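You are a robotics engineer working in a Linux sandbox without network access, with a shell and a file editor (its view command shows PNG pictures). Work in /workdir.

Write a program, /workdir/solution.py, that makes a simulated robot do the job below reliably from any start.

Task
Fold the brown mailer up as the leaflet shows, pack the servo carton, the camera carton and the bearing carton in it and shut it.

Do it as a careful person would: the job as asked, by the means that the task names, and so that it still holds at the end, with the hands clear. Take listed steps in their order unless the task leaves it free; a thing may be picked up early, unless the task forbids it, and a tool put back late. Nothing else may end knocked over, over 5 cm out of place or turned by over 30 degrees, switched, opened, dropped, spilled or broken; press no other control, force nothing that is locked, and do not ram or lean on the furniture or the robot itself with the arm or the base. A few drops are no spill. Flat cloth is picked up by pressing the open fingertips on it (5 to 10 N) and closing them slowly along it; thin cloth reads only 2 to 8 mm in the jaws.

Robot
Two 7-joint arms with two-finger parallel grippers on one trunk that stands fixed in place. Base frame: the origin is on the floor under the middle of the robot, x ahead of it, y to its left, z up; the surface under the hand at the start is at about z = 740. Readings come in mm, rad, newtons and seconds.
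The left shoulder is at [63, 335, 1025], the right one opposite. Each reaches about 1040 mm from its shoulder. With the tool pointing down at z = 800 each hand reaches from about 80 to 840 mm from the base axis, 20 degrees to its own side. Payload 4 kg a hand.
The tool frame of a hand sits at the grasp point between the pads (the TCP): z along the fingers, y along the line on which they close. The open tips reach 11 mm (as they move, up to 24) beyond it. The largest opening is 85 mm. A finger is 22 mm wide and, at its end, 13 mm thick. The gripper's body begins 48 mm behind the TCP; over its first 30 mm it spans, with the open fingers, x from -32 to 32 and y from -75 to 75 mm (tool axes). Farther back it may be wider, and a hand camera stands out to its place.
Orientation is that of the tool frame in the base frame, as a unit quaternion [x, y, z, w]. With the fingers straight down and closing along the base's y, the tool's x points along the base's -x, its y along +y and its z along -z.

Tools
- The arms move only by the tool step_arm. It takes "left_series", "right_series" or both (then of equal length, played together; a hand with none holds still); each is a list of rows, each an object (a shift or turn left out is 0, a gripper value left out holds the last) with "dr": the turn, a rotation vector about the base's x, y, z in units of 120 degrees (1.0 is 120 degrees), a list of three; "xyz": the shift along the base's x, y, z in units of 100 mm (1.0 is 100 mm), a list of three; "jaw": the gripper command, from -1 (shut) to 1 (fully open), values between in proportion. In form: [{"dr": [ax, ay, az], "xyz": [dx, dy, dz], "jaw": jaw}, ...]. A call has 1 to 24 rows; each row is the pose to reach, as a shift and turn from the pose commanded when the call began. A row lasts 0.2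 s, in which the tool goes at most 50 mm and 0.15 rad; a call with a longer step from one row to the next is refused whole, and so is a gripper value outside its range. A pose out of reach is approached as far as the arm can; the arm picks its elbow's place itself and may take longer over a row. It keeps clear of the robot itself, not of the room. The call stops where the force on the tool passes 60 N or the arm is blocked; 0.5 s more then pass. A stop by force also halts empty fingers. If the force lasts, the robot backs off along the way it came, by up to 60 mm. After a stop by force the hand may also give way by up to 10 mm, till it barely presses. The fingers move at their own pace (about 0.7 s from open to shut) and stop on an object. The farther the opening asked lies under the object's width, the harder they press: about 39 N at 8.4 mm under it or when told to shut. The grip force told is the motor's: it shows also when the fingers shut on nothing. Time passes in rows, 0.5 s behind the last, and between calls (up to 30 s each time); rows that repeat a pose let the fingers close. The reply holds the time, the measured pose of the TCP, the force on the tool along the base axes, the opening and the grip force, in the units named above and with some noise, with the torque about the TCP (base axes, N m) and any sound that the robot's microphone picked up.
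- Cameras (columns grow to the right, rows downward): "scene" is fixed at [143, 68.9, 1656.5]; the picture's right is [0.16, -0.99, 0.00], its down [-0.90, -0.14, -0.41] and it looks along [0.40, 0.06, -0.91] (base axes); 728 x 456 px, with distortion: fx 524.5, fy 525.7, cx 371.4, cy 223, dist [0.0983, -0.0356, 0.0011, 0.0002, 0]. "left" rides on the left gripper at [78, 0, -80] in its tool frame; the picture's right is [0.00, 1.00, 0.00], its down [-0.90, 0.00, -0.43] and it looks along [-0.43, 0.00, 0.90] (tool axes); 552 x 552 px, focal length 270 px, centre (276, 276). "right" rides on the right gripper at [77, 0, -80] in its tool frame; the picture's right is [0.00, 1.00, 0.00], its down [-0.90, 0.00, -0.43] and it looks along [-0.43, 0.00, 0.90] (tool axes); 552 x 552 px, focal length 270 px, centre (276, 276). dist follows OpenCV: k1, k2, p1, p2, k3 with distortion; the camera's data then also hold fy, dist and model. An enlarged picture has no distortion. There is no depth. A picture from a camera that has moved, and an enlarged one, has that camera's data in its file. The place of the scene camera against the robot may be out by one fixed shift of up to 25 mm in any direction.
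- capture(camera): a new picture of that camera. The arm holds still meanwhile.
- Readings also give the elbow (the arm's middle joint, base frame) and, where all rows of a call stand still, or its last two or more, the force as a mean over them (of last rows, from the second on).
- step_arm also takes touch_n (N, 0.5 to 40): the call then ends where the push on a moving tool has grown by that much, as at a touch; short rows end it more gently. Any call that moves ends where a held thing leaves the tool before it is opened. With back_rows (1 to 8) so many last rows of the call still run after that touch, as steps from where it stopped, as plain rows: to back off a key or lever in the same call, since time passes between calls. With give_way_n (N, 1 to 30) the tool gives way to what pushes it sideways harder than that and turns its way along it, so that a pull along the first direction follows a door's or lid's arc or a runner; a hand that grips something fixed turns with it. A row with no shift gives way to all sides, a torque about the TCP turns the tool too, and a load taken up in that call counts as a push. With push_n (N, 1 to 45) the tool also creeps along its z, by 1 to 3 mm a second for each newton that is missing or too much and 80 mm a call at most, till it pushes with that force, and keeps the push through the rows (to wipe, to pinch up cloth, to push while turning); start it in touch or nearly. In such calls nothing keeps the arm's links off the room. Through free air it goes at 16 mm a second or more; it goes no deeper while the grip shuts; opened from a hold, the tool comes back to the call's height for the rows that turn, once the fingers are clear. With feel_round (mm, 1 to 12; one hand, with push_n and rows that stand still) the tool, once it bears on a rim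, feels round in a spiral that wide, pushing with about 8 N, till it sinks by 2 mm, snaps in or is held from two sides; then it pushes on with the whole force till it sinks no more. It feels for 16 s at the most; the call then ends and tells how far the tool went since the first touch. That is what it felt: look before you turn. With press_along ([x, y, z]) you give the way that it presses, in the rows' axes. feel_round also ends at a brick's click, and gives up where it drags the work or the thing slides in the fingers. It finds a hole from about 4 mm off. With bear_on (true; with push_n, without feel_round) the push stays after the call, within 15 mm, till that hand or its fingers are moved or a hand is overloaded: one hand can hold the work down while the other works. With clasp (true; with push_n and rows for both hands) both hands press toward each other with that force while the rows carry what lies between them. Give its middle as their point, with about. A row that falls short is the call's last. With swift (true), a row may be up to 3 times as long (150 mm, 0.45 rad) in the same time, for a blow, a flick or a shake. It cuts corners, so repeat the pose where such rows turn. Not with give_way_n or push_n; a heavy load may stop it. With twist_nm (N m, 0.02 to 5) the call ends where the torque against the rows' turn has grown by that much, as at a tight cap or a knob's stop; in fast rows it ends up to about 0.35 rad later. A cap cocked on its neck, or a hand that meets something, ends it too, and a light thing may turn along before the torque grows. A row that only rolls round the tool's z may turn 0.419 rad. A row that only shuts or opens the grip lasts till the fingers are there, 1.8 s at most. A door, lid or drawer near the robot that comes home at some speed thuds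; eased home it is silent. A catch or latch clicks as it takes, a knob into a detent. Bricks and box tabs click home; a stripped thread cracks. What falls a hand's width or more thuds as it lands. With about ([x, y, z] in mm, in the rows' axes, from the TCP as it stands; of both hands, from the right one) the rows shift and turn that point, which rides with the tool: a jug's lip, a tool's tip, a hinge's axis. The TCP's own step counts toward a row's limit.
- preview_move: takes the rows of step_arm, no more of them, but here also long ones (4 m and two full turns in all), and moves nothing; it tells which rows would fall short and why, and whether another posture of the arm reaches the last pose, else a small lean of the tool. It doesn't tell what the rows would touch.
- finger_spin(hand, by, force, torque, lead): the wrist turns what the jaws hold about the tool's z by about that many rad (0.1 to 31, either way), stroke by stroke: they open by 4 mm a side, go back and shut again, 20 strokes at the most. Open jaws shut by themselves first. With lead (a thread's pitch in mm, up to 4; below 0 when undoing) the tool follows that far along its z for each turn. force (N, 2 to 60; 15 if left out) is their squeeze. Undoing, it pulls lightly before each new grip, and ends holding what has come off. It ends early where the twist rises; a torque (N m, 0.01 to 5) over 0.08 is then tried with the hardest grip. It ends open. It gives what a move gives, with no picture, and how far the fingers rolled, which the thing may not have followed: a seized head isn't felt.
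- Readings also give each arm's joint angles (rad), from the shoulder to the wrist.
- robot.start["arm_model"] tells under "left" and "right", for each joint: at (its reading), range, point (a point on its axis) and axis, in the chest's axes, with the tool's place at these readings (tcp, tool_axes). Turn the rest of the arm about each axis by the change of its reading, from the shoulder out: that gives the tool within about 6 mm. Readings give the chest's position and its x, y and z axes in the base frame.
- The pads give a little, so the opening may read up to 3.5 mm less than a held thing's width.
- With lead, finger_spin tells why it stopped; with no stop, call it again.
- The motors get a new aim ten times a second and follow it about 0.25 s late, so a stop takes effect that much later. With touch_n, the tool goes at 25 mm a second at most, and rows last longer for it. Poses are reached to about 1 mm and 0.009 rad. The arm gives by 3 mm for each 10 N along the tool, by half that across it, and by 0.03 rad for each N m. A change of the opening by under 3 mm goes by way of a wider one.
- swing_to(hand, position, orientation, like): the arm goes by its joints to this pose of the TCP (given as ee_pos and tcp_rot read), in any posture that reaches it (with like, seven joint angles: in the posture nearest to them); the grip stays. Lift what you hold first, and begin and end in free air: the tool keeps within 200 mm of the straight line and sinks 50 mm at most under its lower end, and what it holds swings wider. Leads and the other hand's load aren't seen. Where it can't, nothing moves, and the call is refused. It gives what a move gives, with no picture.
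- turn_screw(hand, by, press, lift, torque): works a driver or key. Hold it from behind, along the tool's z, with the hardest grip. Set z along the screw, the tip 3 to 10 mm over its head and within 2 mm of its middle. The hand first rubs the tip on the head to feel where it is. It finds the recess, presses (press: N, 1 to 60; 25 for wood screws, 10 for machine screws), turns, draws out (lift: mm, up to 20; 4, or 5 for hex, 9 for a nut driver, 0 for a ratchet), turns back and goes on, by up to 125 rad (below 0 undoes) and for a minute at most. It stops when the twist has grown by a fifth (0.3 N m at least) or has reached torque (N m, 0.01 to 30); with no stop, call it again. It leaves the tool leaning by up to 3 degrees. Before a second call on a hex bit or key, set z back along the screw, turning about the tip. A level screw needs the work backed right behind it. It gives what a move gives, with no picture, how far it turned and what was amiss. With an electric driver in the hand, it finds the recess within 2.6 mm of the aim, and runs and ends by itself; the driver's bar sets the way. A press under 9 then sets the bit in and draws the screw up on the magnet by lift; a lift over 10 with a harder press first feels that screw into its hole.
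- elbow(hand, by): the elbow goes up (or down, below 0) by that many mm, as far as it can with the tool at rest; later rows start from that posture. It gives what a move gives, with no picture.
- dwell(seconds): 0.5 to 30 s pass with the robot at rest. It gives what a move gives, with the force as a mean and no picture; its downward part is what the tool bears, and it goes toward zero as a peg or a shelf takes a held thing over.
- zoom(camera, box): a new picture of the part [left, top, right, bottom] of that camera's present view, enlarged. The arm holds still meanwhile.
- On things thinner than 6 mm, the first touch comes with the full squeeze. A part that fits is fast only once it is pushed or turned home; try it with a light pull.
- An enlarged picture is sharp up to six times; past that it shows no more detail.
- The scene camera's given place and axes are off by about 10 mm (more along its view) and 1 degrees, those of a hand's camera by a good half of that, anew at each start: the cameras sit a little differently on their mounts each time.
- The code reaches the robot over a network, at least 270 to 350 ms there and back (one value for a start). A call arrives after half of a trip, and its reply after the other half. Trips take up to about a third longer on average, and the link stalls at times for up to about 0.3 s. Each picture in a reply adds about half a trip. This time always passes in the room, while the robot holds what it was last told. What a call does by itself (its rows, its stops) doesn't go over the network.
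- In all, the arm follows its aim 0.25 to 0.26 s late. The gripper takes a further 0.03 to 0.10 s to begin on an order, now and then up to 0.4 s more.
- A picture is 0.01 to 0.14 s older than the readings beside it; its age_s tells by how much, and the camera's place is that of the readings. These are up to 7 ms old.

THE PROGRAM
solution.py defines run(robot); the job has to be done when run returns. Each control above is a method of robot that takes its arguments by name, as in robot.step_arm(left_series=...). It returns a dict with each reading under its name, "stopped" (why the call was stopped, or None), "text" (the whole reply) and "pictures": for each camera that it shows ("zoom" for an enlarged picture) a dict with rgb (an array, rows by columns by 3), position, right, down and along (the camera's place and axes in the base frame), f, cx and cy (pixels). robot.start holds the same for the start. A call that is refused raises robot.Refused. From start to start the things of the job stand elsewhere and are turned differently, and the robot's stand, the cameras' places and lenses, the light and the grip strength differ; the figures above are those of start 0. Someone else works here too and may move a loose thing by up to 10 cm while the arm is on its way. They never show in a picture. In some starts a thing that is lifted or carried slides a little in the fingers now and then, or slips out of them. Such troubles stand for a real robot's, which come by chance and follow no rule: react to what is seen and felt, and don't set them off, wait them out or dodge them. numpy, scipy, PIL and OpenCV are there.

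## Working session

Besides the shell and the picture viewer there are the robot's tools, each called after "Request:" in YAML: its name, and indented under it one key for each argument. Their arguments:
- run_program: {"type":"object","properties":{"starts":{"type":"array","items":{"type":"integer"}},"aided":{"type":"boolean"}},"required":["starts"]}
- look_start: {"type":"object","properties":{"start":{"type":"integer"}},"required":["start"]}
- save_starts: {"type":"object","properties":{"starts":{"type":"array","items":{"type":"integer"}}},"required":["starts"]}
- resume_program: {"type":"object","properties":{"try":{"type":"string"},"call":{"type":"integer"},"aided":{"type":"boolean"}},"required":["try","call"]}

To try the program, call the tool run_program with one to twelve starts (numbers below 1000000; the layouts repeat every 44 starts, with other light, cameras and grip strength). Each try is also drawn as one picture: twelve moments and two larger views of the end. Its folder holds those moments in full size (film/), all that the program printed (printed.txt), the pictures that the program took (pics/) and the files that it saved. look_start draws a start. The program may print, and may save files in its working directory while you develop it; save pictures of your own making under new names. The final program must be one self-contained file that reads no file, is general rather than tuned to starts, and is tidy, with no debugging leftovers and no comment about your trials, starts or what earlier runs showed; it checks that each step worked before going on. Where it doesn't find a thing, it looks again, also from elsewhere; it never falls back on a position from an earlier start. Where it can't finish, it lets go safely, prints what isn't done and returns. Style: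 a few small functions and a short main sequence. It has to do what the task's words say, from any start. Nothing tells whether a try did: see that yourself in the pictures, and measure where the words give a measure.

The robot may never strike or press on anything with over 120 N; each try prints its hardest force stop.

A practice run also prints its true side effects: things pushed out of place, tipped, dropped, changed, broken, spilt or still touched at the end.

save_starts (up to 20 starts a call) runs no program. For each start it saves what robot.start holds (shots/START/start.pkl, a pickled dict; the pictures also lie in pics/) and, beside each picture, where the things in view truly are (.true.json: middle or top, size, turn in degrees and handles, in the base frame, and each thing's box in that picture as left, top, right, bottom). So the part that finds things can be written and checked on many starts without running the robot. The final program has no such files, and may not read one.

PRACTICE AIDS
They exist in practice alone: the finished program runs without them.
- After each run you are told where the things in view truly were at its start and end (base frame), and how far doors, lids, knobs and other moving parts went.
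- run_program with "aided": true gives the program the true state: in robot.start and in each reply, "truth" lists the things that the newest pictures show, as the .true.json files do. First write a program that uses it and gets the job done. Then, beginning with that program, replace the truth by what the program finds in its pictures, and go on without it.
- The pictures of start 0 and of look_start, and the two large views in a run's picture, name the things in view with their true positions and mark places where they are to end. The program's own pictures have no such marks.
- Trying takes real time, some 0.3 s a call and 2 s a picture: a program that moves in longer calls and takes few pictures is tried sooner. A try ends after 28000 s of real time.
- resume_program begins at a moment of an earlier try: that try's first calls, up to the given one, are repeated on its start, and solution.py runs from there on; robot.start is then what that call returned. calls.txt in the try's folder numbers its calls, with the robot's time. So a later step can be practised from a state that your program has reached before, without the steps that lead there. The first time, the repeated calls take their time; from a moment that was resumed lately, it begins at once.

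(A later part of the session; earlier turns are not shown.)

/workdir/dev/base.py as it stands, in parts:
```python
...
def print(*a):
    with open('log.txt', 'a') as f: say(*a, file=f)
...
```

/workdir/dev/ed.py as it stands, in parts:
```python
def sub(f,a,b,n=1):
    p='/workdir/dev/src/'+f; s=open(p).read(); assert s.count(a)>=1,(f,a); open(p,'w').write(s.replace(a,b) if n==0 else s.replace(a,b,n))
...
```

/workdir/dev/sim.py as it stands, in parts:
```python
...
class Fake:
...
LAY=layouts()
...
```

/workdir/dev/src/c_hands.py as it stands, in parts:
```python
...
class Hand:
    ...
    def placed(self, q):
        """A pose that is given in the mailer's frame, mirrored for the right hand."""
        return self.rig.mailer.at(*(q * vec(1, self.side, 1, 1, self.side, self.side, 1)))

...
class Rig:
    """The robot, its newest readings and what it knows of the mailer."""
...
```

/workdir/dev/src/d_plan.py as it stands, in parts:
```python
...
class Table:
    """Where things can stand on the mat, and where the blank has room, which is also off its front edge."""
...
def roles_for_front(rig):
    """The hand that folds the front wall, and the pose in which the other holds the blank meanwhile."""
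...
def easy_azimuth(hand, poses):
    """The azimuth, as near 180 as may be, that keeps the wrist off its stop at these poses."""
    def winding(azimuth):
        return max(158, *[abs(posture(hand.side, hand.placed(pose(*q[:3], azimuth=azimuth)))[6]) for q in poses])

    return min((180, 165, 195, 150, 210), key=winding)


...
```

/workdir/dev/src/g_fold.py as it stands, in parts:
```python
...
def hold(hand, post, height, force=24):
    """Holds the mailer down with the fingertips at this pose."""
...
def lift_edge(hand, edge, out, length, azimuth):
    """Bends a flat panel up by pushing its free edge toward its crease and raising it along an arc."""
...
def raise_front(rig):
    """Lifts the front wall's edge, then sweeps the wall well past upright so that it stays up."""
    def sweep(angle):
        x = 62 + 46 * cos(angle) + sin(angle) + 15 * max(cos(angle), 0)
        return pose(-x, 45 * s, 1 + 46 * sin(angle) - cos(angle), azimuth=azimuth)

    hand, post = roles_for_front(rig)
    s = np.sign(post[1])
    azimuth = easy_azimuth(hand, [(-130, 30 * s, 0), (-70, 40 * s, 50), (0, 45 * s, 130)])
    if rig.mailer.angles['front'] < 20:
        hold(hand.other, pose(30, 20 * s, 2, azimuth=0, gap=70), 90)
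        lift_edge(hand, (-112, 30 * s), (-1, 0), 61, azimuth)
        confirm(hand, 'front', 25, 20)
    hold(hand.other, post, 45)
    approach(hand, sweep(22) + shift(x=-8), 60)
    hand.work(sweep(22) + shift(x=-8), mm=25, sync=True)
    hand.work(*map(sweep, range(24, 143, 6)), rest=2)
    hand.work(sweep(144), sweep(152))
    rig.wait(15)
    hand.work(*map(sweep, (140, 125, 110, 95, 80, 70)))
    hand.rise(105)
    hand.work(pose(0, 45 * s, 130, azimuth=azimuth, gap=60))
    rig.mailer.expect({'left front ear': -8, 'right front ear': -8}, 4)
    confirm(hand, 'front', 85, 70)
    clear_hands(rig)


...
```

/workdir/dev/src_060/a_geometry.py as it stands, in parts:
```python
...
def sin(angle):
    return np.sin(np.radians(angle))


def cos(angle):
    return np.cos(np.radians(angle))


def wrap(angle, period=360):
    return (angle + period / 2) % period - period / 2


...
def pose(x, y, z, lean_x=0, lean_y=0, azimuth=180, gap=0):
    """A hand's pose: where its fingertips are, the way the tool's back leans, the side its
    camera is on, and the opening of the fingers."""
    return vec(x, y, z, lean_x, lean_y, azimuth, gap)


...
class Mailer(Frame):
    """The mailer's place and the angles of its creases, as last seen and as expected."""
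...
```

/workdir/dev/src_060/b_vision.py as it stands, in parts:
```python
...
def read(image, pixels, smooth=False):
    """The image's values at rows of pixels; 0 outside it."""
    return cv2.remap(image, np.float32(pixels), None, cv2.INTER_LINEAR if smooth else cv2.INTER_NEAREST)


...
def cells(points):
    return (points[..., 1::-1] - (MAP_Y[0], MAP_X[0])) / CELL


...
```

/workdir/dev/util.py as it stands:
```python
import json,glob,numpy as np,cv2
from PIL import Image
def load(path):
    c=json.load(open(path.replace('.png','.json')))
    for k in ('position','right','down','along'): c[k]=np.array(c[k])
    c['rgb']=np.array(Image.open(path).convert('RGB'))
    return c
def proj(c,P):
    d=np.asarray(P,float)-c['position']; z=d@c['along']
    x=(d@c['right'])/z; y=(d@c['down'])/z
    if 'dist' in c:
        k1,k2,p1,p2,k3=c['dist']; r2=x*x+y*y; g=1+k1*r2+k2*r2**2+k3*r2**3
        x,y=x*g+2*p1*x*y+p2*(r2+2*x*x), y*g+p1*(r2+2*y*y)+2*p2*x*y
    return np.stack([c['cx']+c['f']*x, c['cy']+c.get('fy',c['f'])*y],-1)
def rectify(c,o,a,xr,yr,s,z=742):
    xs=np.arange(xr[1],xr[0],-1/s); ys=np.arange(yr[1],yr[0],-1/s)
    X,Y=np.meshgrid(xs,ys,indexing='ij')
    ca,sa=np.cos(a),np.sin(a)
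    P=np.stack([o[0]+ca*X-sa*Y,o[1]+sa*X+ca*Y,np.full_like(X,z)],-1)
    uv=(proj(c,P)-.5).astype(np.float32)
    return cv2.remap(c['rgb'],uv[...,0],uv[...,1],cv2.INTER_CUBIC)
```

```bash
cd /workdir; cat dev/mk dev/debug.py dev/ed.py; diff dev/src_060/g_fold.py dev/src/g_fold.py
```

```text
#!/usr/bin/env python3
"""mk final | mk [first[:last]] [from=RUN] [fail=N]"""
import sys,glob,pickle,zlib,base64,os,time
os.chdir('/workdir')
src=''.join(open(f).read() for f in sorted(glob.glob('dev/src/*.py')))
args=sys.argv[1:]
if args!=['final']:
    o=dict(a.split('=') for a in args if '=' in a); r=([a for a in args if '=' not in a] or ['0:'])[0].split(':')+['']
    first=int(r[0] or 0); resume=None
    if 'from' in o:
        d=glob.glob('runs/'+o['from']+'*')[0]; n,s=pickle.loads(zlib.decompress(open(d+'/state%02d.pk'%first,'rb').read()))
        resume=(n,base64.b64encode(zlib.compress(pickle.dumps(s))).decode()); print('resume',os.path.basename(d),'call',n)
    src+='\nFIRST, LAST, MAXFAIL = %d, %s, %s\nRESUME = %r\n'%(first,r[1] or None,o.get('fail',3),resume)+open('dev/debug.py').read()
    if 'extra' in o: src+=open(o['extra']).read()
open('solution.py','w').write(src); compile(src,'solution.py','exec'); print(len(src.split('\n')),'lines',time.strftime('%H:%M'))


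# ================================================================ DEBUG
import pickle, base64, zlib, time
np.set_printoptions(precision=1, suppress=True, linewidth=200)
class D: n = 0; truth = {}; cur = []; rig = None; states = {}
def log(*a):
    with open('log.txt', 'a') as f: print('#%d' % D.n, *a, file=f)
_call = Rig.call
def call(self, tool, **kw):
    D.n += 1
    r = _call(self, tool, **kw)
    for t in r.get('truth') or []: D.truth[t['name']] = t | {'n': D.n}
    if r.get('stopped') and 'held thing' not in r['stopped']: log('STOP', r['stopped'][:100], *[local(h) for h in self.hands])
    elif r.get('stopped'): log('held-stop')
    if 'left_ee_pos' in r and tool != 'capture':
        with open('trace.pk', 'ab') as f: pickle.dump((D.n, tool, kw, {k: r[k] for k in r if k.startswith(('left_', 'right_', 'stopped'))}), f)
        with open('joints.txt', 'a') as f: print('#%d' % D.n, tool[:5], *['%s %s e%d' % (local(h), np.degrees(h.reading('joint angles')).round().astype(int), h.reading('elbow')[2] - 1025) for h in self.hands], sep=' | ', file=f)
    for l in r['text'].split('\n'):
        if 'heard' in l: log('HEARD', l[:100])
    return r
Rig.call = call
def local(h):
    m = h.rig.mailer; q = h.measured(); return '%s F%s' % (place([(*(q[:2] - m.spot[:2]), q[2])], (0, 0, -m.spot[2]))[0].round().astype(int), h.force().round().astype(int))
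def tname(c):
    c = {'front': 'front wall', 'back': 'back wall', 'tuck': 'tuck flap'}.get(c, c)
    return 'brown mailer ' + c.replace('wing', 'lid wing').replace('outer', 'outer wall').replace('inner', 'inner wall').replace('ridge', 'wall top')
def short(c): return ''.join(w[0] for w in c.split()).upper() + ('' if ' ' in c else c[1])
def tspot():
    t = D.truth.get('brown mailer')
    return None if t is None else vec(*t['centre'][:2], wrap(t['yaw'] + 90))
def angles(rig):
    out = []
    for c in CREASES:
        t = D.truth.get(tname(c)); e = rig.mailer.angles[c]
        if t and D.n - t['n'] < 4 and (abs(t['now']) > 2.5 or abs(e) > 2.5): out.append('%s %.0f/%.0f' % (short(c), t['now'], e))
    return ' '.join(out)
_fit = fit
def fit(views, mailer, *a):
    q = _fit(views, mailer, *a); t = tspot()
    log('  fit', len(views), 'm %.2f d %.1f' % q, mailer.spot, '' if t is None else 'err %s %s' % (wrap(mailer.spot - t), '' if D.n - D.truth['brown mailer']['n'] < 3 else 'old'))
    return q
_confirm = confirm
def confirm(hand, crease, *a, **k):
    try: _confirm(hand, crease, *a, **k)
    finally: log(' confirm', crease, '%.0f' % hand.rig.mailer.angles[crease], '|', angles(hand.rig))
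_find = find_carton
def find_carton(views, mailer, name, within):
    c = _find(views, mailer, name, within); t = D.truth.get(name + ' carton')
    log('  carton', name, c and c.spot, 'err', c and t and np.r_[c.spot[:2] - t['centre'][:2], wrap(c.spot[2] - t['yaw'], 90 if name == 'camera' else 180)],
        t and tspot() is not None and ('in', place([(*(t['centre'][:2] - tspot()[:2]), t['centre'][2] - 740)], (0, 0, -tspot()[2]))[0], t.get('tilt')))
    return c
def state(rig):
    return dict(cams={k: (c.error, c.cast) for k, c in rig.cameras.items()}, m=(rig.mailer.spot, dict(rig.mailer.angles), dict(rig.mailer.expected)),
                cartons={k: c.spot for k, c in rig.cartons.items()}, table=rig.table and dict(vars(rig.table)),
                station=rig.station, hands=[(h.bearing, h.post, h.aim) for h in rig.hands])
def restore(rig, s):
    for k, (e, c) in s['cams'].items(): rig.cameras[k].error, rig.cameras[k].cast = e, c
    rig.mailer.spot, rig.mailer.angles, rig.mailer.expected = s['m']
    rig.cartons = {k: Frame(*v) for k, v in s['cartons'].items()}
    rig.table = Table.__new__(Table); vars(rig.table).update(s['table'])
    rig.station = s.get('station')
    for h, v in zip(rig.hands, s['hands']): h.bearing, h.post, h.aim = v
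_steps = list_steps
def list_steps(rig):
    D.rig = rig; steps = _steps(rig); D.steps = steps
    if RESUME: D.n = RESUME[0]; restore(rig, pickle.loads(zlib.decompress(base64.b64decode(RESUME[1]))))
    D.k = FIRST
    return steps[FIRST:LAST]
_attempt = attempt
def attempt(rig, step, arguments, *a):
    log('STEP', D.k, step.__name__, *[getattr(a, 'name', a) for a in arguments if a is not rig], 't=%.0f' % rig.reply['clock'], time.strftime('%H:%M:%S'))
    if D.k: open('state%02d.pk' % D.k, 'wb').write(zlib.compress(pickle.dumps((D.n, state(rig)))))
    D.k += 1
    _attempt(rig, step, arguments, *a)
    if step is survey: log('places', rig.table.back_place, rig.table.sides_place, *[c.error for c in rig.cameras.values()])
_back = back_off
def back_off(rig):
    import sys
    log('FAILED', str(sys.exc_info()[1])[:150], *[local(h) for h in rig.hands], *[np.degrees(h.reading('joint angles')).round() for h in rig.hands])
    D.fails = getattr(D, 'fails', 0) + 1
    if D.fails > MAXFAIL:
        rig.view('scene'); log('angles', angles(rig)); raise StopIteration
    _back(rig)
_run = run
def run(robot):
    try: _run(robot)
    except StopIteration: print('debug stop')
    log('END t=%.0f' % D.rig.reply['clock'], time.strftime('%H:%M:%S'))
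_work = Hand.work
def work(self, *way, **k):
    _work(self, *way, **k)
    e = wrap(self.measured() - self.placed(way[-1]))[:6]
    if self.is_free() and abs(e).max() > 8: log('SHORT', self.name, e.round(), self.joints().round())
Hand.work = work
def sub(f,a,b,n=1):
    p='/workdir/dev/src/'+f; s=open(p).read(); assert s.count(a)>=1,(f,a); open(p,'w').write(s.replace(a,b) if n==0 else s.replace(a,b,n))
def cut(f,a,b,new):
    p='/workdir/dev/src/'+f; s=open(p).read(); i=s.index(a); j=s.index(b,i) if b else len(s); open(p,'w').write(s[:i]+new+s[j:])
45,46c45,47
<         inward = length * (1 - cos(angle)) + push * cos(angle) - 11
<         return pose(*(edge - vec(*out) * inward), (length - .3 * push) * sin(angle) - sink * cos(angle), azimuth=azimuth)
---
>         inward = length * (1 - cos(angle)) + push * cos(angle) - 11 * cos(skew) - 13 * sin(skew)
>         height = (length - .3 * push) * sin(angle) - sink * cos(angle)
>         return pose(*(edge - vec(*out) * inward), height, azimuth=azimuth)
48c49
<     push, sink = -7, 1.5
---
>     push, sink, skew = -7, 1.5, abs(wrap(azimuth, 90))
68c69
<         return pose(-x, 45 * s, 1 + 46 * sin(angle) - cos(angle))
---
>         return pose(-x, 45 * s, 1 + 46 * sin(angle) - cos(angle), azimuth=azimuth)
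71a73
>     azimuth = easy_azimuth(hand, [(-130, 30 * s, 0), (-70, 40 * s, 50), (0, 45 * s, 130)])
74c76
<         lift_edge(hand, (-112, 30 * s), (-1, 0), 61, 180)
---
>         lift_edge(hand, (-112, 30 * s), (-1, 0), 61, azimuth)
84c86
<     hand.work(pose(0, 45 * s, 130, gap=60))
---
>     hand.work(pose(0, 45 * s, 130, azimuth=azimuth, gap=60))
136c138
<     if first + angles['tuck'] < 18:
---
>     if first + angles['tuck'] < 23:
139c141
<         confirm(hand, 'tuck', 28, 18)
---
>         confirm(hand, 'tuck', 28, 23)
247,248c249
<     z = 14
<     for force in (16, 22, 28):
---
>     for z in range(14, 0, -3):
250,254c251,257
<         while hand.force()[2] < force and z > -2:
<             z -= 3
<             hand.work(astride(33, z, -37, 12), mm=2, rest=2)
<         hand.work(astride(33, z, -37, 0) + shift(y=-3.7), rest=3)
<         hand.work(astride(33, z, -37, 14), rest=3)
---
>         if hand.force()[2] > 9:
>             break
>     for depth in (7, 10, 13):
>         squeezed = astride(33, z, -37, 0) + shift(y=-3.7)
>         hand.work(astride(33, z, -37, 12), squeezed, rest=4)
>         hand.work(squeezed - shift(z=depth), mm=2, rest=1)
>         hand.work(astride(33, z - depth, -37, 13), rest=3)
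```

```bash
cd /workdir/dev; python3 - <<'E'
from ed import *
sub('g_fold.py',"""        inward = length * (1 - cos(angle)) + push * cos(angle) - 11 * cos(skew) - 13 * sin(skew)
""","""        inward = length * (1 - cos(angle)) + push * cos(angle) - 11
""")
sub('g_fold.py',"push, sink, skew = -7, 1.5, abs(wrap(azimuth, 90))","push, sink = -7, 1.5")
sub('g_fold.py',"""    azimuth = easy_azimuth(hand, [(-130, 30 * s, 0), (-70, 40 * s, 50), (0, 45 * s, 130)])
""","")
sub('g_fold.py',"lift_edge(hand, (-112, 30 * s), (-1, 0), 61, azimuth)","lift_edge(hand, (-112, 30 * s), (-1, 0), 61, 180)")
sub('g_fold.py',"""    hold(hand.other, post, 45)
""","""    azimuth = easy_azimuth(hand, [(-130, 45 * s, 20), (-70, 45 * s, 50), (0, 45 * s, 130)])
    hold(hand.other, post, 45)
""")
E
cd ..; W=200 dev/lg 065_start25 'FAILED|STOP|confirm|HEARD|STEP 2|STEP 3|fit' | head -40; dev/J 065_start25 70 125
```

```text
== 065_start25
#30   fit 7 m 0.88 d 1.5 [302.5 107.    5.4] err [ 0.5 -1.   0.4] 
#63 STEP 2 raise_front t=130 19:06:06
#66   fit 1 m 0.72 d 0.2 [301.9 107.1   5.4] err [-0.1 -0.9  0.4] 
#71   fit 1 m 0.97 d 0.3 [302.6 107.    5.3] err [ 0.6 -1.   0.3] 
#78 STOP stopped in row 4 (left hand): the force on the tool passed its limit at 60 N (the readings are from  [33 22  2] F[0 0 4] [-120  -29    3] F[0 0 0]
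#83   fit 1 m 1.41 d 0.3 [309.  107.6   7.1] err [ 0.  -1.4  0.1] 
#83   fit 1 m 1.44 d 0.3 [309.1 107.5   7.1] err [ 0.1 -1.5  0.1] 
#83  confirm front 0 | 
#83 FAILED the front crease stands at 0 degrees [27 20  0] F[-2  2 24] [-144  -27   30] F[-1  0  0] [  -7.   64.  -71.  126.   78.   61. -117.] [ 32.  65. -77. 111.  70.  70.  49.]
#96   fit 1 m 0.83 d 0.2 [308.1 107.8   7.1] err [-0.9 -1.2  0.1] 
#101   fit 1 m 1.05 d 0.3 [308.6 108.    7.1] err [-0.4 -1.   0.1] 
#110   fit 1 m 1.69 d 0.3 [310.7 107.3   7.6] err [ 0.7 -0.7 -0.4] 
#110   fit 1 m 1.60 d 0.3 [310.8 107.2   7.6] err [ 0.8 -0.8 -0.4] 
#110  confirm front -0 | 
#110 FAILED the front crease stands at -0 degrees [30 19  0] F[-1  3 24] [-141  -28   32] F[0 1 0] [  -8.   64.  -71.  125.   78.   61. -117.] [ 31.  65. -78. 111.  70.  71.  51.]
#123   fit 1 m 0.87 d 0.2 [309.8 106.9   7.7] err [-0.2 -1.1 -0.3] 
#128   fit 1 m 1.11 d 0.3 [310.4 107.    7.6] err [ 0.4 -1.  -0.4] 
#136   fit 1 m 1.17 d 0.5 [314.7 106.9   8.8] err [ 0.7 -1.1 -0.2] 
#136   fit 1 m 1.17 d 0.5 [314.7 106.9   8.8] err [ 0.7 -1.1 -0.2] 
#136  confirm front 26 | Fr 26/26
#141   fit 1 m 0.94 d 0.3 [312.8 106.7   8.7] err [-1.2 -1.3 -0.3] 
#147   fit 1 m 0.96 d 0.3 [313.8 106.6   8.8] err [-0.2 -1.4 -0.2] 
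#156   fit 1 m 1.08 d 0.2 [314.5 106.8   9.2] err [-0.5 -1.2  0.2] 
#156   fit 1 m 1.09 d 0.2 [314.5 106.8   9.2] err [-0.5 -1.2  0.2] 
#156  confirm front 91 | Fr 106/91 RFE -10/-6
#160 STEP 3 make_room t=392 19:09:40
#184   fit 1 m 1.56 d 0.3 [312.9 106.3   9.4] err [-2.1 -0.7  0.4] 
#191   fit 1 m 1.56 d 0.3 [387.6 137.3  39.9] err [-1.4 -1.7 -0.1] 
#193   fit 1 m 1.33 d 0.2 [388.3 138.6  39.7] err [-0.7 -0.4 -0.3] 
#199   fit 1 m 1.32 d 0.4 [389.2 139.1  39.7] err [ 0.2 -0.9 -0.3] 
#207   fit 1 m 1.33 d 0.5 [388.1 139.1  40.3] err [0.1 0.1 0.3] 
#207   fit 1 m 1.33 d 0.5 [388.1 139.1  40.3] err [0.1 0.1 0.3] 
#207  confirm tuck 32 | Fr 88/85 Tu 30/32 LFE -3/-8 RFE -10/-8
#212   fit 1 m 1.10 d 0.3 [388.5 138.3  40.1] err [ 0.5 -0.7  0.1] 
#219   fit 1 m 1.07 d 0.2 [387.8 138.2  40.3] err [-0.2 -0.8  0.3] 
#231   fit 1 m 1.20 d 0.3 [387.8 138.6  40.3] err [-0.2 -1.4  0.3] 
#231   fit 1 m 1.20 d 0.3 [387.8 138.6  40.3] err [-0.2 -1.4  0.3] 
#231  confirm back 82 | Fr 88/88 Ba 83/82 Li 4/5 RFE -10/-10
#241   fit 1 m 1.68 d 0.5 [384.8 138.   40.5] err [-3.2 -2.   0.5] 
#70 | [32 21 0] F[-2 2 25] | [-131 -30 89] F[0 0 0] 
#72 | [31 21 0] F[-2 2 25] | [-129 -30 6] F[0 1 0] 
#73 | [31 21 0] F[-2 2 26] | [-131 -29 -1] F[0 0 0] 
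#74 | [31 21 0] F[-2 2 25] | [-131 -29 -1] F[0 0 0] 
#75 | [32 21 0] F[-2 3 25] | [-130 -28 -3] F[0 0 0] 
#76 | [32 21 0] F[-2 2 25] | [-123 -28 -3] F[-7 -1 1] 
#77 | [32 21 0] F[-1 2 25] | [-123 -29 -2] F[-14 -2 1] 
#78 | [33 22 2] F[0 0 4] | [-120 -29 3] F[0 0 0] 
#79 | [33 20 0] F[-2 1 21] | [-120 -30 3] F[0 0 0] 
#80 | [33 21 0] F[-1 1 23] | [-87 -30 48] F[0 0 0] 
#81 | [33 21 0] F[-2 2 24] | [-137 -31 30] F[-1 0 0] 
#84 | [27 20 0] F[-1 1 23] | [-144 -27 30] F[0 0 0] 
#85 | [27 20 0] F[-1 2 24] | [-145 -25 79] F[0 0 0] 
#86 | [27 20 0] F[-2 1 23] | [-144 -26 110] F[-1 -1 0] 
#87 | [27 20 0] F[-2 2 24] | [33 -212 281] F[0 0 0] 
#88 | [27 20 27] F[0 1 0] | [34 -211 280] F[2 0 1] 
#89 | [27 20 28] F[0 0 0] | [34 -212 280] F[0 0 0] 
#90 | [27 20 78] F[1 0 -1] | [34 -212 280] F[0 -1 0] 
#91 | [27 21 111] F[0 -1 0] | [33 -211 280] F[0 0 0] 
#92 | swing | [27 20 110] F[0 0 1] | [34 -212 280] F[-1 0 -1] 
#93 | [107 350 281] F[0 0 0] | [34 -211 280] F[-1 0 0] 
#94 | swing | [107 350 281] F[-1 -1 0] | [34 -212 280] F[1 0 0] 
#95 | [28 22 92] F[0 0 0] | [33 -212 280] F[0 0 -1] 
#97 | [30 19 9] F[0 0 0] | [34 -212 280] F[0 0 0] 
#98 | [32 19 2] F[0 1 2] | [34 -212 280] F[0 0 0] 
#99 | [32 18 0] F[-2 2 20] | [34 -212 281] F[0 0 0] 
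#100 | [32 18 0] F[-1 2 23] | [-130 -29 90] F[1 0 0] 
#102 | [31 18 0] F[-2 3 23] | [-128 -30 4] F[0 -1 0] 
#103 | [31 18 0] F[-2 2 23] | [-131 -30 0] F[0 0 0] 
#104 | [31 18 0] F[-2 2 23] | [-131 -31 -2] F[0 0 0] 
#105 | [31 18 0] F[-2 2 23] | [-132 -31 -3] F[0 0 0] 
#106 | [31 18 0] F[-2 3 22] | [-131 -31 -2] F[-17 -2 3] 
#107 | [32 18 0] F[-1 3 24] | [-91 -30 51] F[0 -1 0] 
#108 | [32 18 0] F[-1 3 24] | [-138 -31 32] F[0 1 0] 
#111 | [30 19 0] F[-1 3 24] | [-141 -28 32] F[0 0 0] 
#112 | [30 19 0] F[0 3 24] | [-141 -29 82] F[0 0 1] 
#113 | [30 19 0] F[-1 2 24] | [-140 -28 109] F[0 -1 0] 
#114 | [30 19 0] F[-1 3 24] | [30 -211 281] F[0 0 0] 
#115 | [29 19 26] F[0 0 0] | [31 -211 281] F[1 0 0] 
#116 | [30 19 26] F[0 0 0] | [31 -211 281] F[0 0 0] 
#117 | [29 21 76] F[-1 0 0] | [31 -211 281] F[-2 0 -1] 
#118 | [29 20 110] F[0 0 0] | [31 -211 281] F[0 0 1] 
#119 | swing | [29 21 110] F[1 -1 -1] | [31 -211 281] F[0 0 1] 
#120 | [105 352 280] F[0 0 -1] | [31 -211 281] F[0 0 0] 
#121 | swing | [106 352 280] F[1 1 0] | [31 -211 281] F[0 0 0] 
#122 | [28 20 89] F[1 0 1] | [31 -211 281] F[-1 0 1] 
#124 | [32 21 10] F[0 1 -1] | [32 -211 281] F[0 0 0] 
#125 | [32 20 2] F[0 0 1] | [32 -211 281] F[0 0 0] 
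```

```bash
cd /workdir; W=200 dev/lg 065_start10 'FAILED|STOP|confirm|HEARD|STEP 2|STEP 3' | head -8; dev/J 065_start10 76 125; cat dev/J
```

```text
== 065_start10
#77 STEP 2 raise_front t=149 19:07:11
#95  confirm front 1 | 
#95 FAILED the front crease stands at 1 degrees [28 18  1] F[ 0  1 23] [-139  -29   30] F[ 0  0 -1] [ -18.   65.  -73.  130.   80.   62. -109.] [ 41.  61. -65.  98.  61.  64.  57.]
#123  confirm front 26 | Fr 26/26
#142  confirm front 88 | Fr 87/88 LFE -6/-6 RFE -6/-6
#147 STEP 3 make_room t=333 19:09:27
#180  confirm tuck 30 | Fr 87/90 Tu 28/30 LFE -6/-8 RFE -6/-8
#76 | [75 302 278] F[0 0 0] | [49 -271 278] F[0 0 0] 
#78 | swing | [74 302 279] F[-1 0 0] | [49 -271 278] F[1 0 0] 
#79 | [31 20 92] F[1 0 0] | [49 -272 278] F[-1 0 0] 
#81 | [29 18 9] F[-1 0 0] | [50 -272 278] F[0 0 0] 
#82 | [30 19 2] F[-1 -1 5] | [50 -272 278] F[0 0 0] 
#83 | [30 18 1] F[-2 0 21] | [50 -272 278] F[0 0 0] 
#84 | [30 18 1] F[-3 0 24] | [-134 -30 94] F[1 1 0] 
#86 | [29 18 1] F[-3 -1 24] | [-129 -29 5] F[1 0 1] 
#87 | [29 18 1] F[-2 1 24] | [-130 -31 -3] F[0 0 0] 
#88 | [29 18 1] F[-3 0 24] | [-130 -31 -4] F[0 0 0] 
#89 | [29 18 1] F[-3 1 24] | [-130 -31 -6] F[0 0 0] 
#90 | [29 18 1] F[-2 0 24] | [-128 -31 -5] F[-13 -3 2] 
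#91 | [29 18 1] F[-2 1 24] | [-128 -31 -5] F[-16 -3 3] 
#92 | [30 18 1] F[0 2 23] | [-89 -30 48] F[1 -1 1] 
#93 | [30 18 1] F[0 1 23] | [-136 -30 30] F[0 0 -1] 
#96 | [28 18 1] F[0 2 23] | [-139 -29 30] F[0 0 0] 
#97 | [28 18 1] F[-1 1 23] | [-140 -29 80] F[0 0 0] 
#98 | [28 18 1] F[0 1 23] | [-140 -29 110] F[0 0 -1] 
#99 | [28 18 1] F[-1 3 23] | [44 -273 280] F[1 0 0] 
#100 | [27 18 27] F[0 0 0] | [44 -273 280] F[0 0 0] 
#101 | [28 18 28] F[0 0 0] | [44 -273 280] F[0 0 0] 
#102 | [27 18 76] F[0 0 1] | [44 -273 280] F[-1 0 0] 
#103 | [26 19 110] F[0 0 0] | [44 -273 280] F[0 0 0] 
#104 | swing | [26 18 110] F[1 0 -1] | [44 -273 280] F[0 -1 1] 
#105 | [75 300 282] F[-1 0 -1] | [44 -273 280] F[-1 0 -1] 
#106 | swing | [76 300 282] F[1 0 1] | [44 -273 280] F[0 0 -1] 
#107 | [29 18 90] F[0 0 -1] | [44 -273 280] F[0 0 1] 
#109 | [30 22 10] F[1 0 0] | [45 -273 280] F[-1 -1 0] 
#110 | [30 22 2] F[-1 0 0] | [45 -273 280] F[0 0 -1] 
#111 | [30 21 1] F[-3 1 21] | [45 -273 280] F[0 0 0] 
#112 | [30 21 1] F[-4 1 24] | [-131 -31 90] F[0 0 0] 
#113 | swing | [30 21 1] F[-3 1 24] | [-130 -30 90] F[0 1 0] 
#115 | [30 21 1] F[-3 1 24] | [-132 -30 6] F[1 0 0] 
#116 | [30 21 1] F[-3 1 24] | [-129 -30 -1] F[-1 -1 4] 
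#117 | [30 21 1] F[-3 1 24] | [-123 -30 -1] F[-8 -2 5] 
#118 | [32 21 1] F[0 2 23] | [-120 -31 -1] F[-12 -2 8] 
#119 | [32 22 1] F[1 2 23] | [-120 -31 -1] F[-14 -3 8] 
#120 | [34 22 1] F[3 3 22] | [-89 -31 49] F[-6 -2 4] 
#121 | [34 22 1] F[3 2 22] | [-135 -30 31] F[-1 0 0] 
#124 | [26 21 26] F[0 0 0] | [-141 -26 31] F[1 0 0] 
#125 | [26 22 46] F[-1 0 0] | [-141 -26 31] F[1 -1 0] 
#!/bin/bash
awk -F'#' -v a=$2 -v b=$3 '{split($2,x," "); if (x[1]>=a && x[1]<=b) print}' /workdir/runs/$1/joints.txt | if [ -z "$4" ]; then sed -E 's/\[ *-?[0-9]+( +-?[0-9]+){6} *\] e-?[0-9]+//g'; else cat; fi | sed -E 's/ +/ /g; s/\[ /[/g; s/step_ \| //' | cut -c1-190
```

```bash
cd /workdir; cat dev/k7.py; head -c 1500 dev/sim.py; cat dev/lay.py | head -30
```

```text
import sys; sys.argv=sys.argv[:1]
exec(open('/workdir/dev/sim.py').read().split("if __name__")[0])
for n,L in enumerate(LAY):
    robot=Fake(L['start']); rig=Rig(robot); rig.mailer=Mailer(*L['spot']); rig.table=Table(*L['mat'])
    hand,post=roles_for_front(rig); s=np.sign(post[1])
    j=[posture(hand.side,hand.placed(pose(x,y*s,z)))[[2,3,6]].round() for x,y,z in ((-130,30,0),(-70,30,50),(-20,45,25))]
    h=[posture(-hand.side,hand.other.placed(q))[6].round() for q in (pose(30,20*s,2,azimuth=0),post)]
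    print(n,L['spot'].round(),hand.name,post[[1,4]],*j,h,'<<<' if max(abs(a[2]) for a in j)>150 else '')
"""Kinematic dry run of the program on all layouts: joint margins and arm-to-arm distance per step."""
import sys,glob,os,pickle,json,multiprocessing as mp
os.environ['OMP_NUM_THREADS']='1'; os.environ['OPENBLAS_NUM_THREADS']='1'
sys.path.insert(0,'/workdir/dev'); os.chdir('/workdir')
import kin
exec(''.join(open(f).read() for f in sorted(glob.glob('dev/src/*.py'))))
cv2.setNumThreads(1)
ARMS={n:kin.Arm(n) for n in SIDE}
def spheres(name,q):
    x,T,P,A=ARMS[name].fk(q); z=T[:,2]; out=[]
    for a,b,r,n in ((P[1],P[3],65,8),(P[3],P[5],58,7),(P[5],x-z*167,50,4),(x-z*167,x-z*75,42,3)):
        out+=[np.r_[a+(b-a)*u,r] for u in np.linspace(0,1,n)]
    out+=[np.r_[x+T@v,r] for v,r in (((75,0,-90),25),((0,0,-25),20),((0,0,10),13))]
    return np.array(out)
def apart(ql,qr):
    a,b=spheres('left',ql),spheres('right',qr); d=np.linalg.norm(a[:,None,:3]-b[None,:,:3],axis=2)-a[:,None,3]-b[None,:,3]
    return d[:22,:22].min(),d.min()
def solve(arm,x,T,like):
    best=None
    for d7 in (0,):
        q=np.array(like,float); q[6]=np.clip(q[6]+d7,-3,3); q=arm.line(q,x,T,n=8); q=(q+np.pi)%(2*np.pi)-np.pi
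        for _ in range(8):
            J=arm.jac(q)[2]; N=np.eye(7)-np.linalg.pinv(J)@J; q=arm.step(q+.5*N@(like-q),x,T,it=2)
        c=np.linalg.norm(q-like)+10*(abs(q)>arm.rng[:,1]).any()+np.linalg.norm(arm.fk(q)[0]-x)
        if best is None or c<best[0]: best=c,q
    return best[1]
class Fake:
    class Refused(Exception): pass
    def __init__(s,start):
        s.q={n:np.array(start[import pickle,sys,json,glob,numpy as np,cv2
sys.path.insert(0,'dev')
from util import proj
from PIL import Image,ImageDraw
def start(n):
    s=pickle.load(open('shots/%d/start.pkl'%n,'rb')); T={}
    for f in glob.glob('shots/%d/pics/*.true.json'%n):
        j=json.load(open(f))
        for t in (j if isinstance(j,list) else j.get('things',[])): T[t['name']]=t
    return s,T
if __name__=='__main__':
    a,b=int(sys.argv[1]),int(sys.argv[2]); k=4
    xs=np.arange(900,140,-k); ys=np.arange(700,-420,-k); X,Y=np.meshgrid(xs,ys,indexing='ij'); P=np.stack([X,Y,X*0+740],-1)
    W=Image.new('RGB',(len(ys)*6,len(xs)*((b-a+5)//6)))
    for i,n in enumerate(range(a,b)):
        s,T=start(n); c=s['pictures']['scene']
        uv=proj(c,P).astype(np.float32); im=Image.fromarray(cv2.remap(c['rgb'],uv[...,0],uv[...,1],cv2.INTER_LINEAR))
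        d=ImageDraw.Draw(im); d.text((2,2),str(n),fill=(255,255,0))
        for nm in ('servo','camera','bearing'):
            t=T.get(nm+' carton')
            if t: u,v=(700-t['centre'][1])/k,(900-t['centre'][0])/k; d.ellipse([u-3,v-3,u+3,v+3],outline=(255,0,0))
        u,v=(700-140)/k,(900-465)/k; d.rectangle([u-240/k,v-110/k,u+240/k,v+110/k],outline=(0,255,0))
        W.paste(im,((i%6)*len(ys),(i//6)*len(xs)))
    W.save('dev/s.png')
```

```bash
cd /workdir; cat > dev/k8.py <<'E'
import sys; sys.argv=sys.argv[:1]
exec(open('/workdir/dev/sim.py').read().split("if __name__")[0])
for n,L in enumerate(LAY):
    robot=Fake(L['start']); rig=Rig(robot); rig.mailer=Mailer(*L['spot']); rig.table=Table(*L['mat'])
    hand,post=roles_for_front(rig); s=np.sign(post[1])
    p=hand.placed(pose(-112,30*s,0))[:3]
    sup=[float(read(rig.table.support,cells(hand.placed(pose(-112,y,0))[None,None,:3]),True)[0,0]) for y in (30*s,-30*s,65,-65)]
    print(n,L['spot'].round(),hand.name,'front',L['mat'][1],'edge',p[:2].round(),np.round(sup),'<<<' if sup[0]<25 else '')
E
python3 dev/k8.py
```

```text
0 [418. 211.  16.] left front 290 edge [302. 209.] [18. 34.  8. 44.] <<<
1 [359.  39.  30.] right front 245 edge [277. -42.] [ 37.   7.  54. -15.] 
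2 [412. 165. -18.] right front 245 edge [297. 172.] [57. 75. 46. 86.] 
3 [445. 121. -10.] right front 250 edge [329. 111.] [ 84.  94.  78. 100.] 
4 [340. 229. -31.] right front 195 edge [228. 261.] [38. 65. 20. 82.] 
5 [409. 285. -17.] right front 245 edge [293. 288.] [53. 70. 43. 80.] 
6 [478. 222.  -1.] right front 350 edge [366. 195.] [6. 7. 5. 8.] <<<
7 [386. 178.  28.] right front 245 edge [301.  99.] [60. 33. 77. 16.] 
8 [326. 199. -23.] right front 195 edge [211. 214.] [21. 44.  7. 58.] <<<
9 [347. 171. -36.] right front 195 edge [239. 213.] [ 49.  85.  28. 105.] 
10 [308. 171.   3.] right front 195 edge [198. 136.] [8. 5. 9. 2.] <<<
11 [ 428.   90. -177.] right front 295 edge [541.  65.] [206. 196. 191. 212.] 
12 [394.  93.  -1.] left front 195 edge [283. 125.] [93. 91. 93. 90.] 
13 [374. 103.  -6.] right front 240 edge [260.  84.] [10. 16.  7. 24.] <<<
14 [421. 298. -20.] right front 245 edge [305. 308.] [65. 85. 53. 92.] 
15 [545. 144.  65.] right front 295 edge [525.  30.] [235. 181. 220. 149.] 
16 [410.  82. -14.] left front 250 edge [308. 138.] [58. 44. 67. 36.] 
17 [466. 259.   6.] right front 300 edge [358. 216.] [62. 56. 66. 52.] 
18 [475. 155.  -1.] right front 300 edge [362. 127.] [67. 69. 67. 69.] 
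19 [352.  88. -10.] right front 190 edge [237.  78.] [52. 62. 45. 69.] 
20 [356. 101.  34.] left front 200 edge [246.  64.] [ 51.  85.  32. 104.] 
21 [455. 130.  -1.] right front 295 edge [342. 102.] [52. 53. 51. 54.] 
22 [537. 194. -49.] left front 345 edge [486. 298.] [102. 101.  79.  75.] 
23 [439.  59.   4.] left front 245 edge [325.  80.] [85. 90. 82. 92.] 
24 [454. 174.  61.] right front 250 edge [373.  91.] [128. 181. 211.  98.] 
25 [304. 109.   5.] right front 195 edge [195.  69.] [ 5. -5.  8. -8.] <<<
26 [369. 124.  -3.] right front 200 edge [256. 100.] [61. 64. 59. 66.] 
27 [357. 193. -19.] right front 250 edge [242. 201.] [ -8.  16. -20.  27.] <<<
28 [341. 150.   8.] right front 195 edge [234. 104.] [44. 36. 49. 31.] 
29 [537. 153. -78.] left front 350 edge [543. 269.] [126. 134. 119. 100.] 
30 [389. 196. -12.] right front 245 edge [273. 190.] [28. 41. 21. 48.] 
31 [413.  12. -16.] left front 290 edge [313.  71.] [23.  7. 33. -0.] <<<
32 [448. 184.   1.] right front 250 edge [337. 153.] [92. 91. 92. 91.] 
33 [380. 165.  37.] right front 195 edge [273. 121.] [ 83. 119. 140.  62.] 
34 [436.  96. -26.] right front 245 edge [322. 119.] [ 82. 109.  67. 123.] 
35 [511.  98.  45.] right front 295 edge [453.  -2.] [163. 121. 188.  96.] 
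36 [417.  78.  10.] left front 295 edge [301.  87.] [ 6. 17.  5. 25.] <<<
37 [304. 190. -16.] right front 185 edge [188. 192.] [ 8. 24. -7. 34.] <<<
38 [448.  67.  16.] left front 300 edge [332.  65.] [37. 54. 27. 64.] 
39 [410. 141. -63.] left front 245 edge [386. 254.] [145.  89. 175.  56.] 
40 [419.  82.  19.] right front 300 edge [323.  18.] [28.  9. 39. -8.] 
41 [519. 130.  13.] right front 345 edge [417.  75.] [72. 58. 80. 50.] 
42 [403. 188. -59.] left front 245 edge [371. 300.] [126.  75. 128.  47.] 
43 [436. 196.  13.] right front 340 edge [335. 141.] [ -5. -19.   8. -28.] <<<
```

```bash
cd /workdir; ls runs/065_start25; grep -ih -m3 'hardest' -r runs/06*/*.txt | sort | uniq -c | sort -rn | head; tail -3 runs/065_start25/calls.txt; grep -h STOP runs/06[0-5]*/log.txt | cut -c1-200
```

```text
calls.txt
film
film.png
joints.txt
log.txt
pics
printed.txt
solution.py
state01.pk
state02.pk
state03.pk
state04.pk
state05.pk
state06.pk
state07.pk
state08.pk
state09.pk
state10.pk
state11.pk
state12.pk
state13.pk
state14.pk
state15.pk
state16.pk
state17.pk
state18.pk
state19.pk
state20.pk
state21.pk
state22.pk
state23.pk
state24.pk
trace.pk
631 1385.5 s step_arm
632 1401.3 s swing_to
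633 1403.8 s step_arm
#131 STOP stopped in row 3 (right hand): the force on the tool passed its limit at 60 N (the readings are from [274  13  -2] F[0 0 0] [ 6 -9  3] F[ 0 -1  1]
#283 STOP stopped in row 4 (left hand): the force on the tool passed its limit at 60 N (the readings are from  [-2 14  2] F[-1  1  4] [  -8 -113   92] F[ 0 -1  1]
#110 STOP stopped in row 3 (right hand): the force on the tool passed its limit at 60 N (the readings are from [-117   32   -4] F[0 0 1] [ 39 -16   2] F[1 0 5]
#173 STOP stopped in row 3 (right hand): the force on the tool passed its limit at 60 N (the readings are from [272  16   0] F[ 0 -1  1] [ 4 -7  2] F[0 0 4]
#78 STOP stopped in row 4 (left hand): the force on the tool passed its limit at 60 N (the readings are from  [33 22  2] F[0 0 4] [-120  -29    3] F[0 0 0]
#148 STOP stopped in row 2 (right hand): the force on the tool passed its limit at 60 N (the readings are from [276  12  -1] F[0 0 0] [ 5 -7  2] F[-1  0  1]
```

```bash
cd /workdir; W=220 dev/lg 065_start38 'FAILED|STOP|confirm|HEARD|STEP|SHORT|carton' | tail -24; W=220 dev/lg 065_start14 'FAILED|STOP|confirm|HEARD|STEP|SHORT|carton' | tail -16
```

```text
#388   carton camera [494. 140.  12.] err [1. 0. 0.] ('in', array([22.4, -9.9, 10. ]), 0)
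#388 STEP 17 slide_aside right camera -1 0 -14 t=820 19:16:58
#397   carton camera [502.  103.5  12.8] err [ 1.  -0.5 -0.2] ('in', array([ 22.8, -46.8,  10. ]), 0)
#397 STEP 18 put_in right bearing -14 14 2.5 t=838 19:17:13
#401   carton bearing [ 608.  -132.    95.2] err [-1.  -1.  -0.8] ('in', array([  79.6, -299.1,    8. ]), 0)
#403   carton bearing [ 608.  -132.    95.2] err [-1.  -1.  -0.8] ('in', array([  79.6, -299.1,    8. ]), 0)
#421   carton bearing [450.5 154.5  12. ] err [-0.5 -0.5  0. ] ('in', array([-15.5,  13.5,  10. ]), 0)
#421 STEP 19 slide_aside right bearing 1 -5 -8 t=878 19:17:39
#430   carton bearing [444.5 188.   12.8] err [-0.5  0.   0.8] ('in', array([-14.5,  47.1,  10. ]), 0)
#430 STEP 20 put_in right servo 4 4.5 10.5 t=894 19:17:49
#433   carton servo [ 470.  -200.   165.8] err [ 0.  -2.  -0.2] ('in', array([ -70.3, -335.7,   10. ]), 0)
#435   carton servo [ 470.  -200.   165.8] err [ 0.  -2.  -0.2] ('in', array([ -70.3, -335.7,   10. ]), 0)
#452   carton servo [470.5 149.5  12. ] err [-0.5 -0.5  0. ] ('in', array([ 3. ,  4.5, 13. ]), 0)
#452 STEP 21 fold_wing left t=926 19:18:10
#477  confirm left wing 90 | Fr 87/87 Ba 87/86 Li 0/-4 LBE 89/88 LW 91/90 LO 90/89 LR 84/85 RFE 91/90 RBE 91/90 RW 1/6 RO 90/90 RR 86/85 RI 93/95
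#477 STEP 22 fold_tuck right t=985 19:19:07
#511  confirm tuck 58 | Fr 86/87 Ba 87/86 Tu 59/58 LFE 90/90 LW 91/90 LO 90/90 LR 84/85 LI 95/95 RR 86/85
#511 STEP 23 fold_wing right t=1093 19:20:31
#524  confirm right wing 90 | Fr 86/87 Ba 91/88 Li -0/6 Tu 58/52 LW 91/90 LO 90/90 LR 84/85 LI 95/95 RW 93/90 RO 90/90 RR 85/85 RI 94/95
#524 STEP 24 shut right t=1122 19:21:02
#545  confirm lid 52 | Fr 87/88 Ba 83/83 Li 51/52 Tu 67/88 LW 91/90 LO 90/90 LR 84/85 LI 95/95 RFE 89/87 RBE 89/88 RW 93/89 RO 90/89 RR 84/85 RI 95/95
#545 FAILED the lid crease stands at 52 degrees [-14  93  60] F[ 0  1 29] [  94 -106  150] F[ 0  0 -1] [ -43.   49.  -65.  122.   53.   33. -156.] [ -4.  70. -74.  59.  37.  66.  57.]
#589  confirm lid 96 | Fr 91/91 Ba 84/83 Li 96/96 Tu 83/88 LBE 90/90 LW 91/90 LO 90/89 LR 84/85 LI 95/95 RBE 89/88 RW 93/90 RO 90/91 RR 84/85 RI 95/95
19:28
#460   carton bearing [468.5 243.    7.5] err [ 0.5  1.  -0.5] ('in', array([-16.2,  49.7,  10. ]), 0)
#460 STEP 20 put_in right servo 4 4.5 10.5 t=965 19:19:03
#464   carton servo [331.5 -64.  120. ] err [-0.5  0.   0. ] ('in', array([-193.5, -234.4,   10. ]), 0)
#466   carton servo [332.  -64.5 120. ] err [ 0.  -0.5  0. ] ('in', array([-193.5, -234.4,   10. ]), 0)
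#484   carton servo [494.5 200.    8.2] err [-0.5  0.   0.2] ('in', array([ 4.7,  4.4, 13. ]), 0)
#484 STEP 21 fold_wing left t=1007 19:19:28
#509  confirm left wing 90 | Fr 86/87 Ba 86/86 Li 3/-1 LW 90/90 RFE 91/90 RBE 91/90 RW 6/9 RO 90/90 RR 85/85 RI 94/95
#509 STEP 22 fold_tuck right t=1068 19:20:23
#543  confirm tuck 57 | Fr 86/86 Ba 85/85 Li 3/3 Tu 57/57 LFE 90/90 LBE 90/90 LW 89/89 LO 90/91 LR 82/85 LI 98/95 RW 6/6 RR 85/85
#543 STEP 23 fold_wing right t=1177 19:21:51
#556  confirm right wing 90 | Fr 86/87 Ba 88/87 Li 3/4 Tu 57/54 LFE 90/90 LW 89/90 LO 90/90 LR 82/85 LI 98/95 RW 91/90 RR 84/85
#556 STEP 24 shut right t=1210 19:22:29
#577  confirm lid 52 | Fr 85/86 Ba 83/82 Li 51/52 Tu 66/88 LFE 90/90 LW 89/90 LO 90/90 LR 82/85 LI 97/95 RBE 89/90 RW 91/90 RO 90/87 RR 83/85
#577 FAILED the lid crease stands at 52 degrees [-14  96  59] F[ 2  1 29] [  93 -107  151] F[0 0 1] [ -52.   61.  -74.  114.   57.   48. -145.] [  2.  71. -73.  53.  38.  66.  53.]
#623  confirm lid 90 | Fr 91/91 Ba 83/82 Li 96/90 Tu 83/88 LFE 90/90 LBE 91/90 LW 89/90 LO 90/91 LR 82/85 LI 98/95 RBE 89/90 RW 90/90 RO 90/88 RR 82/85 RI 97/95
19:28
```

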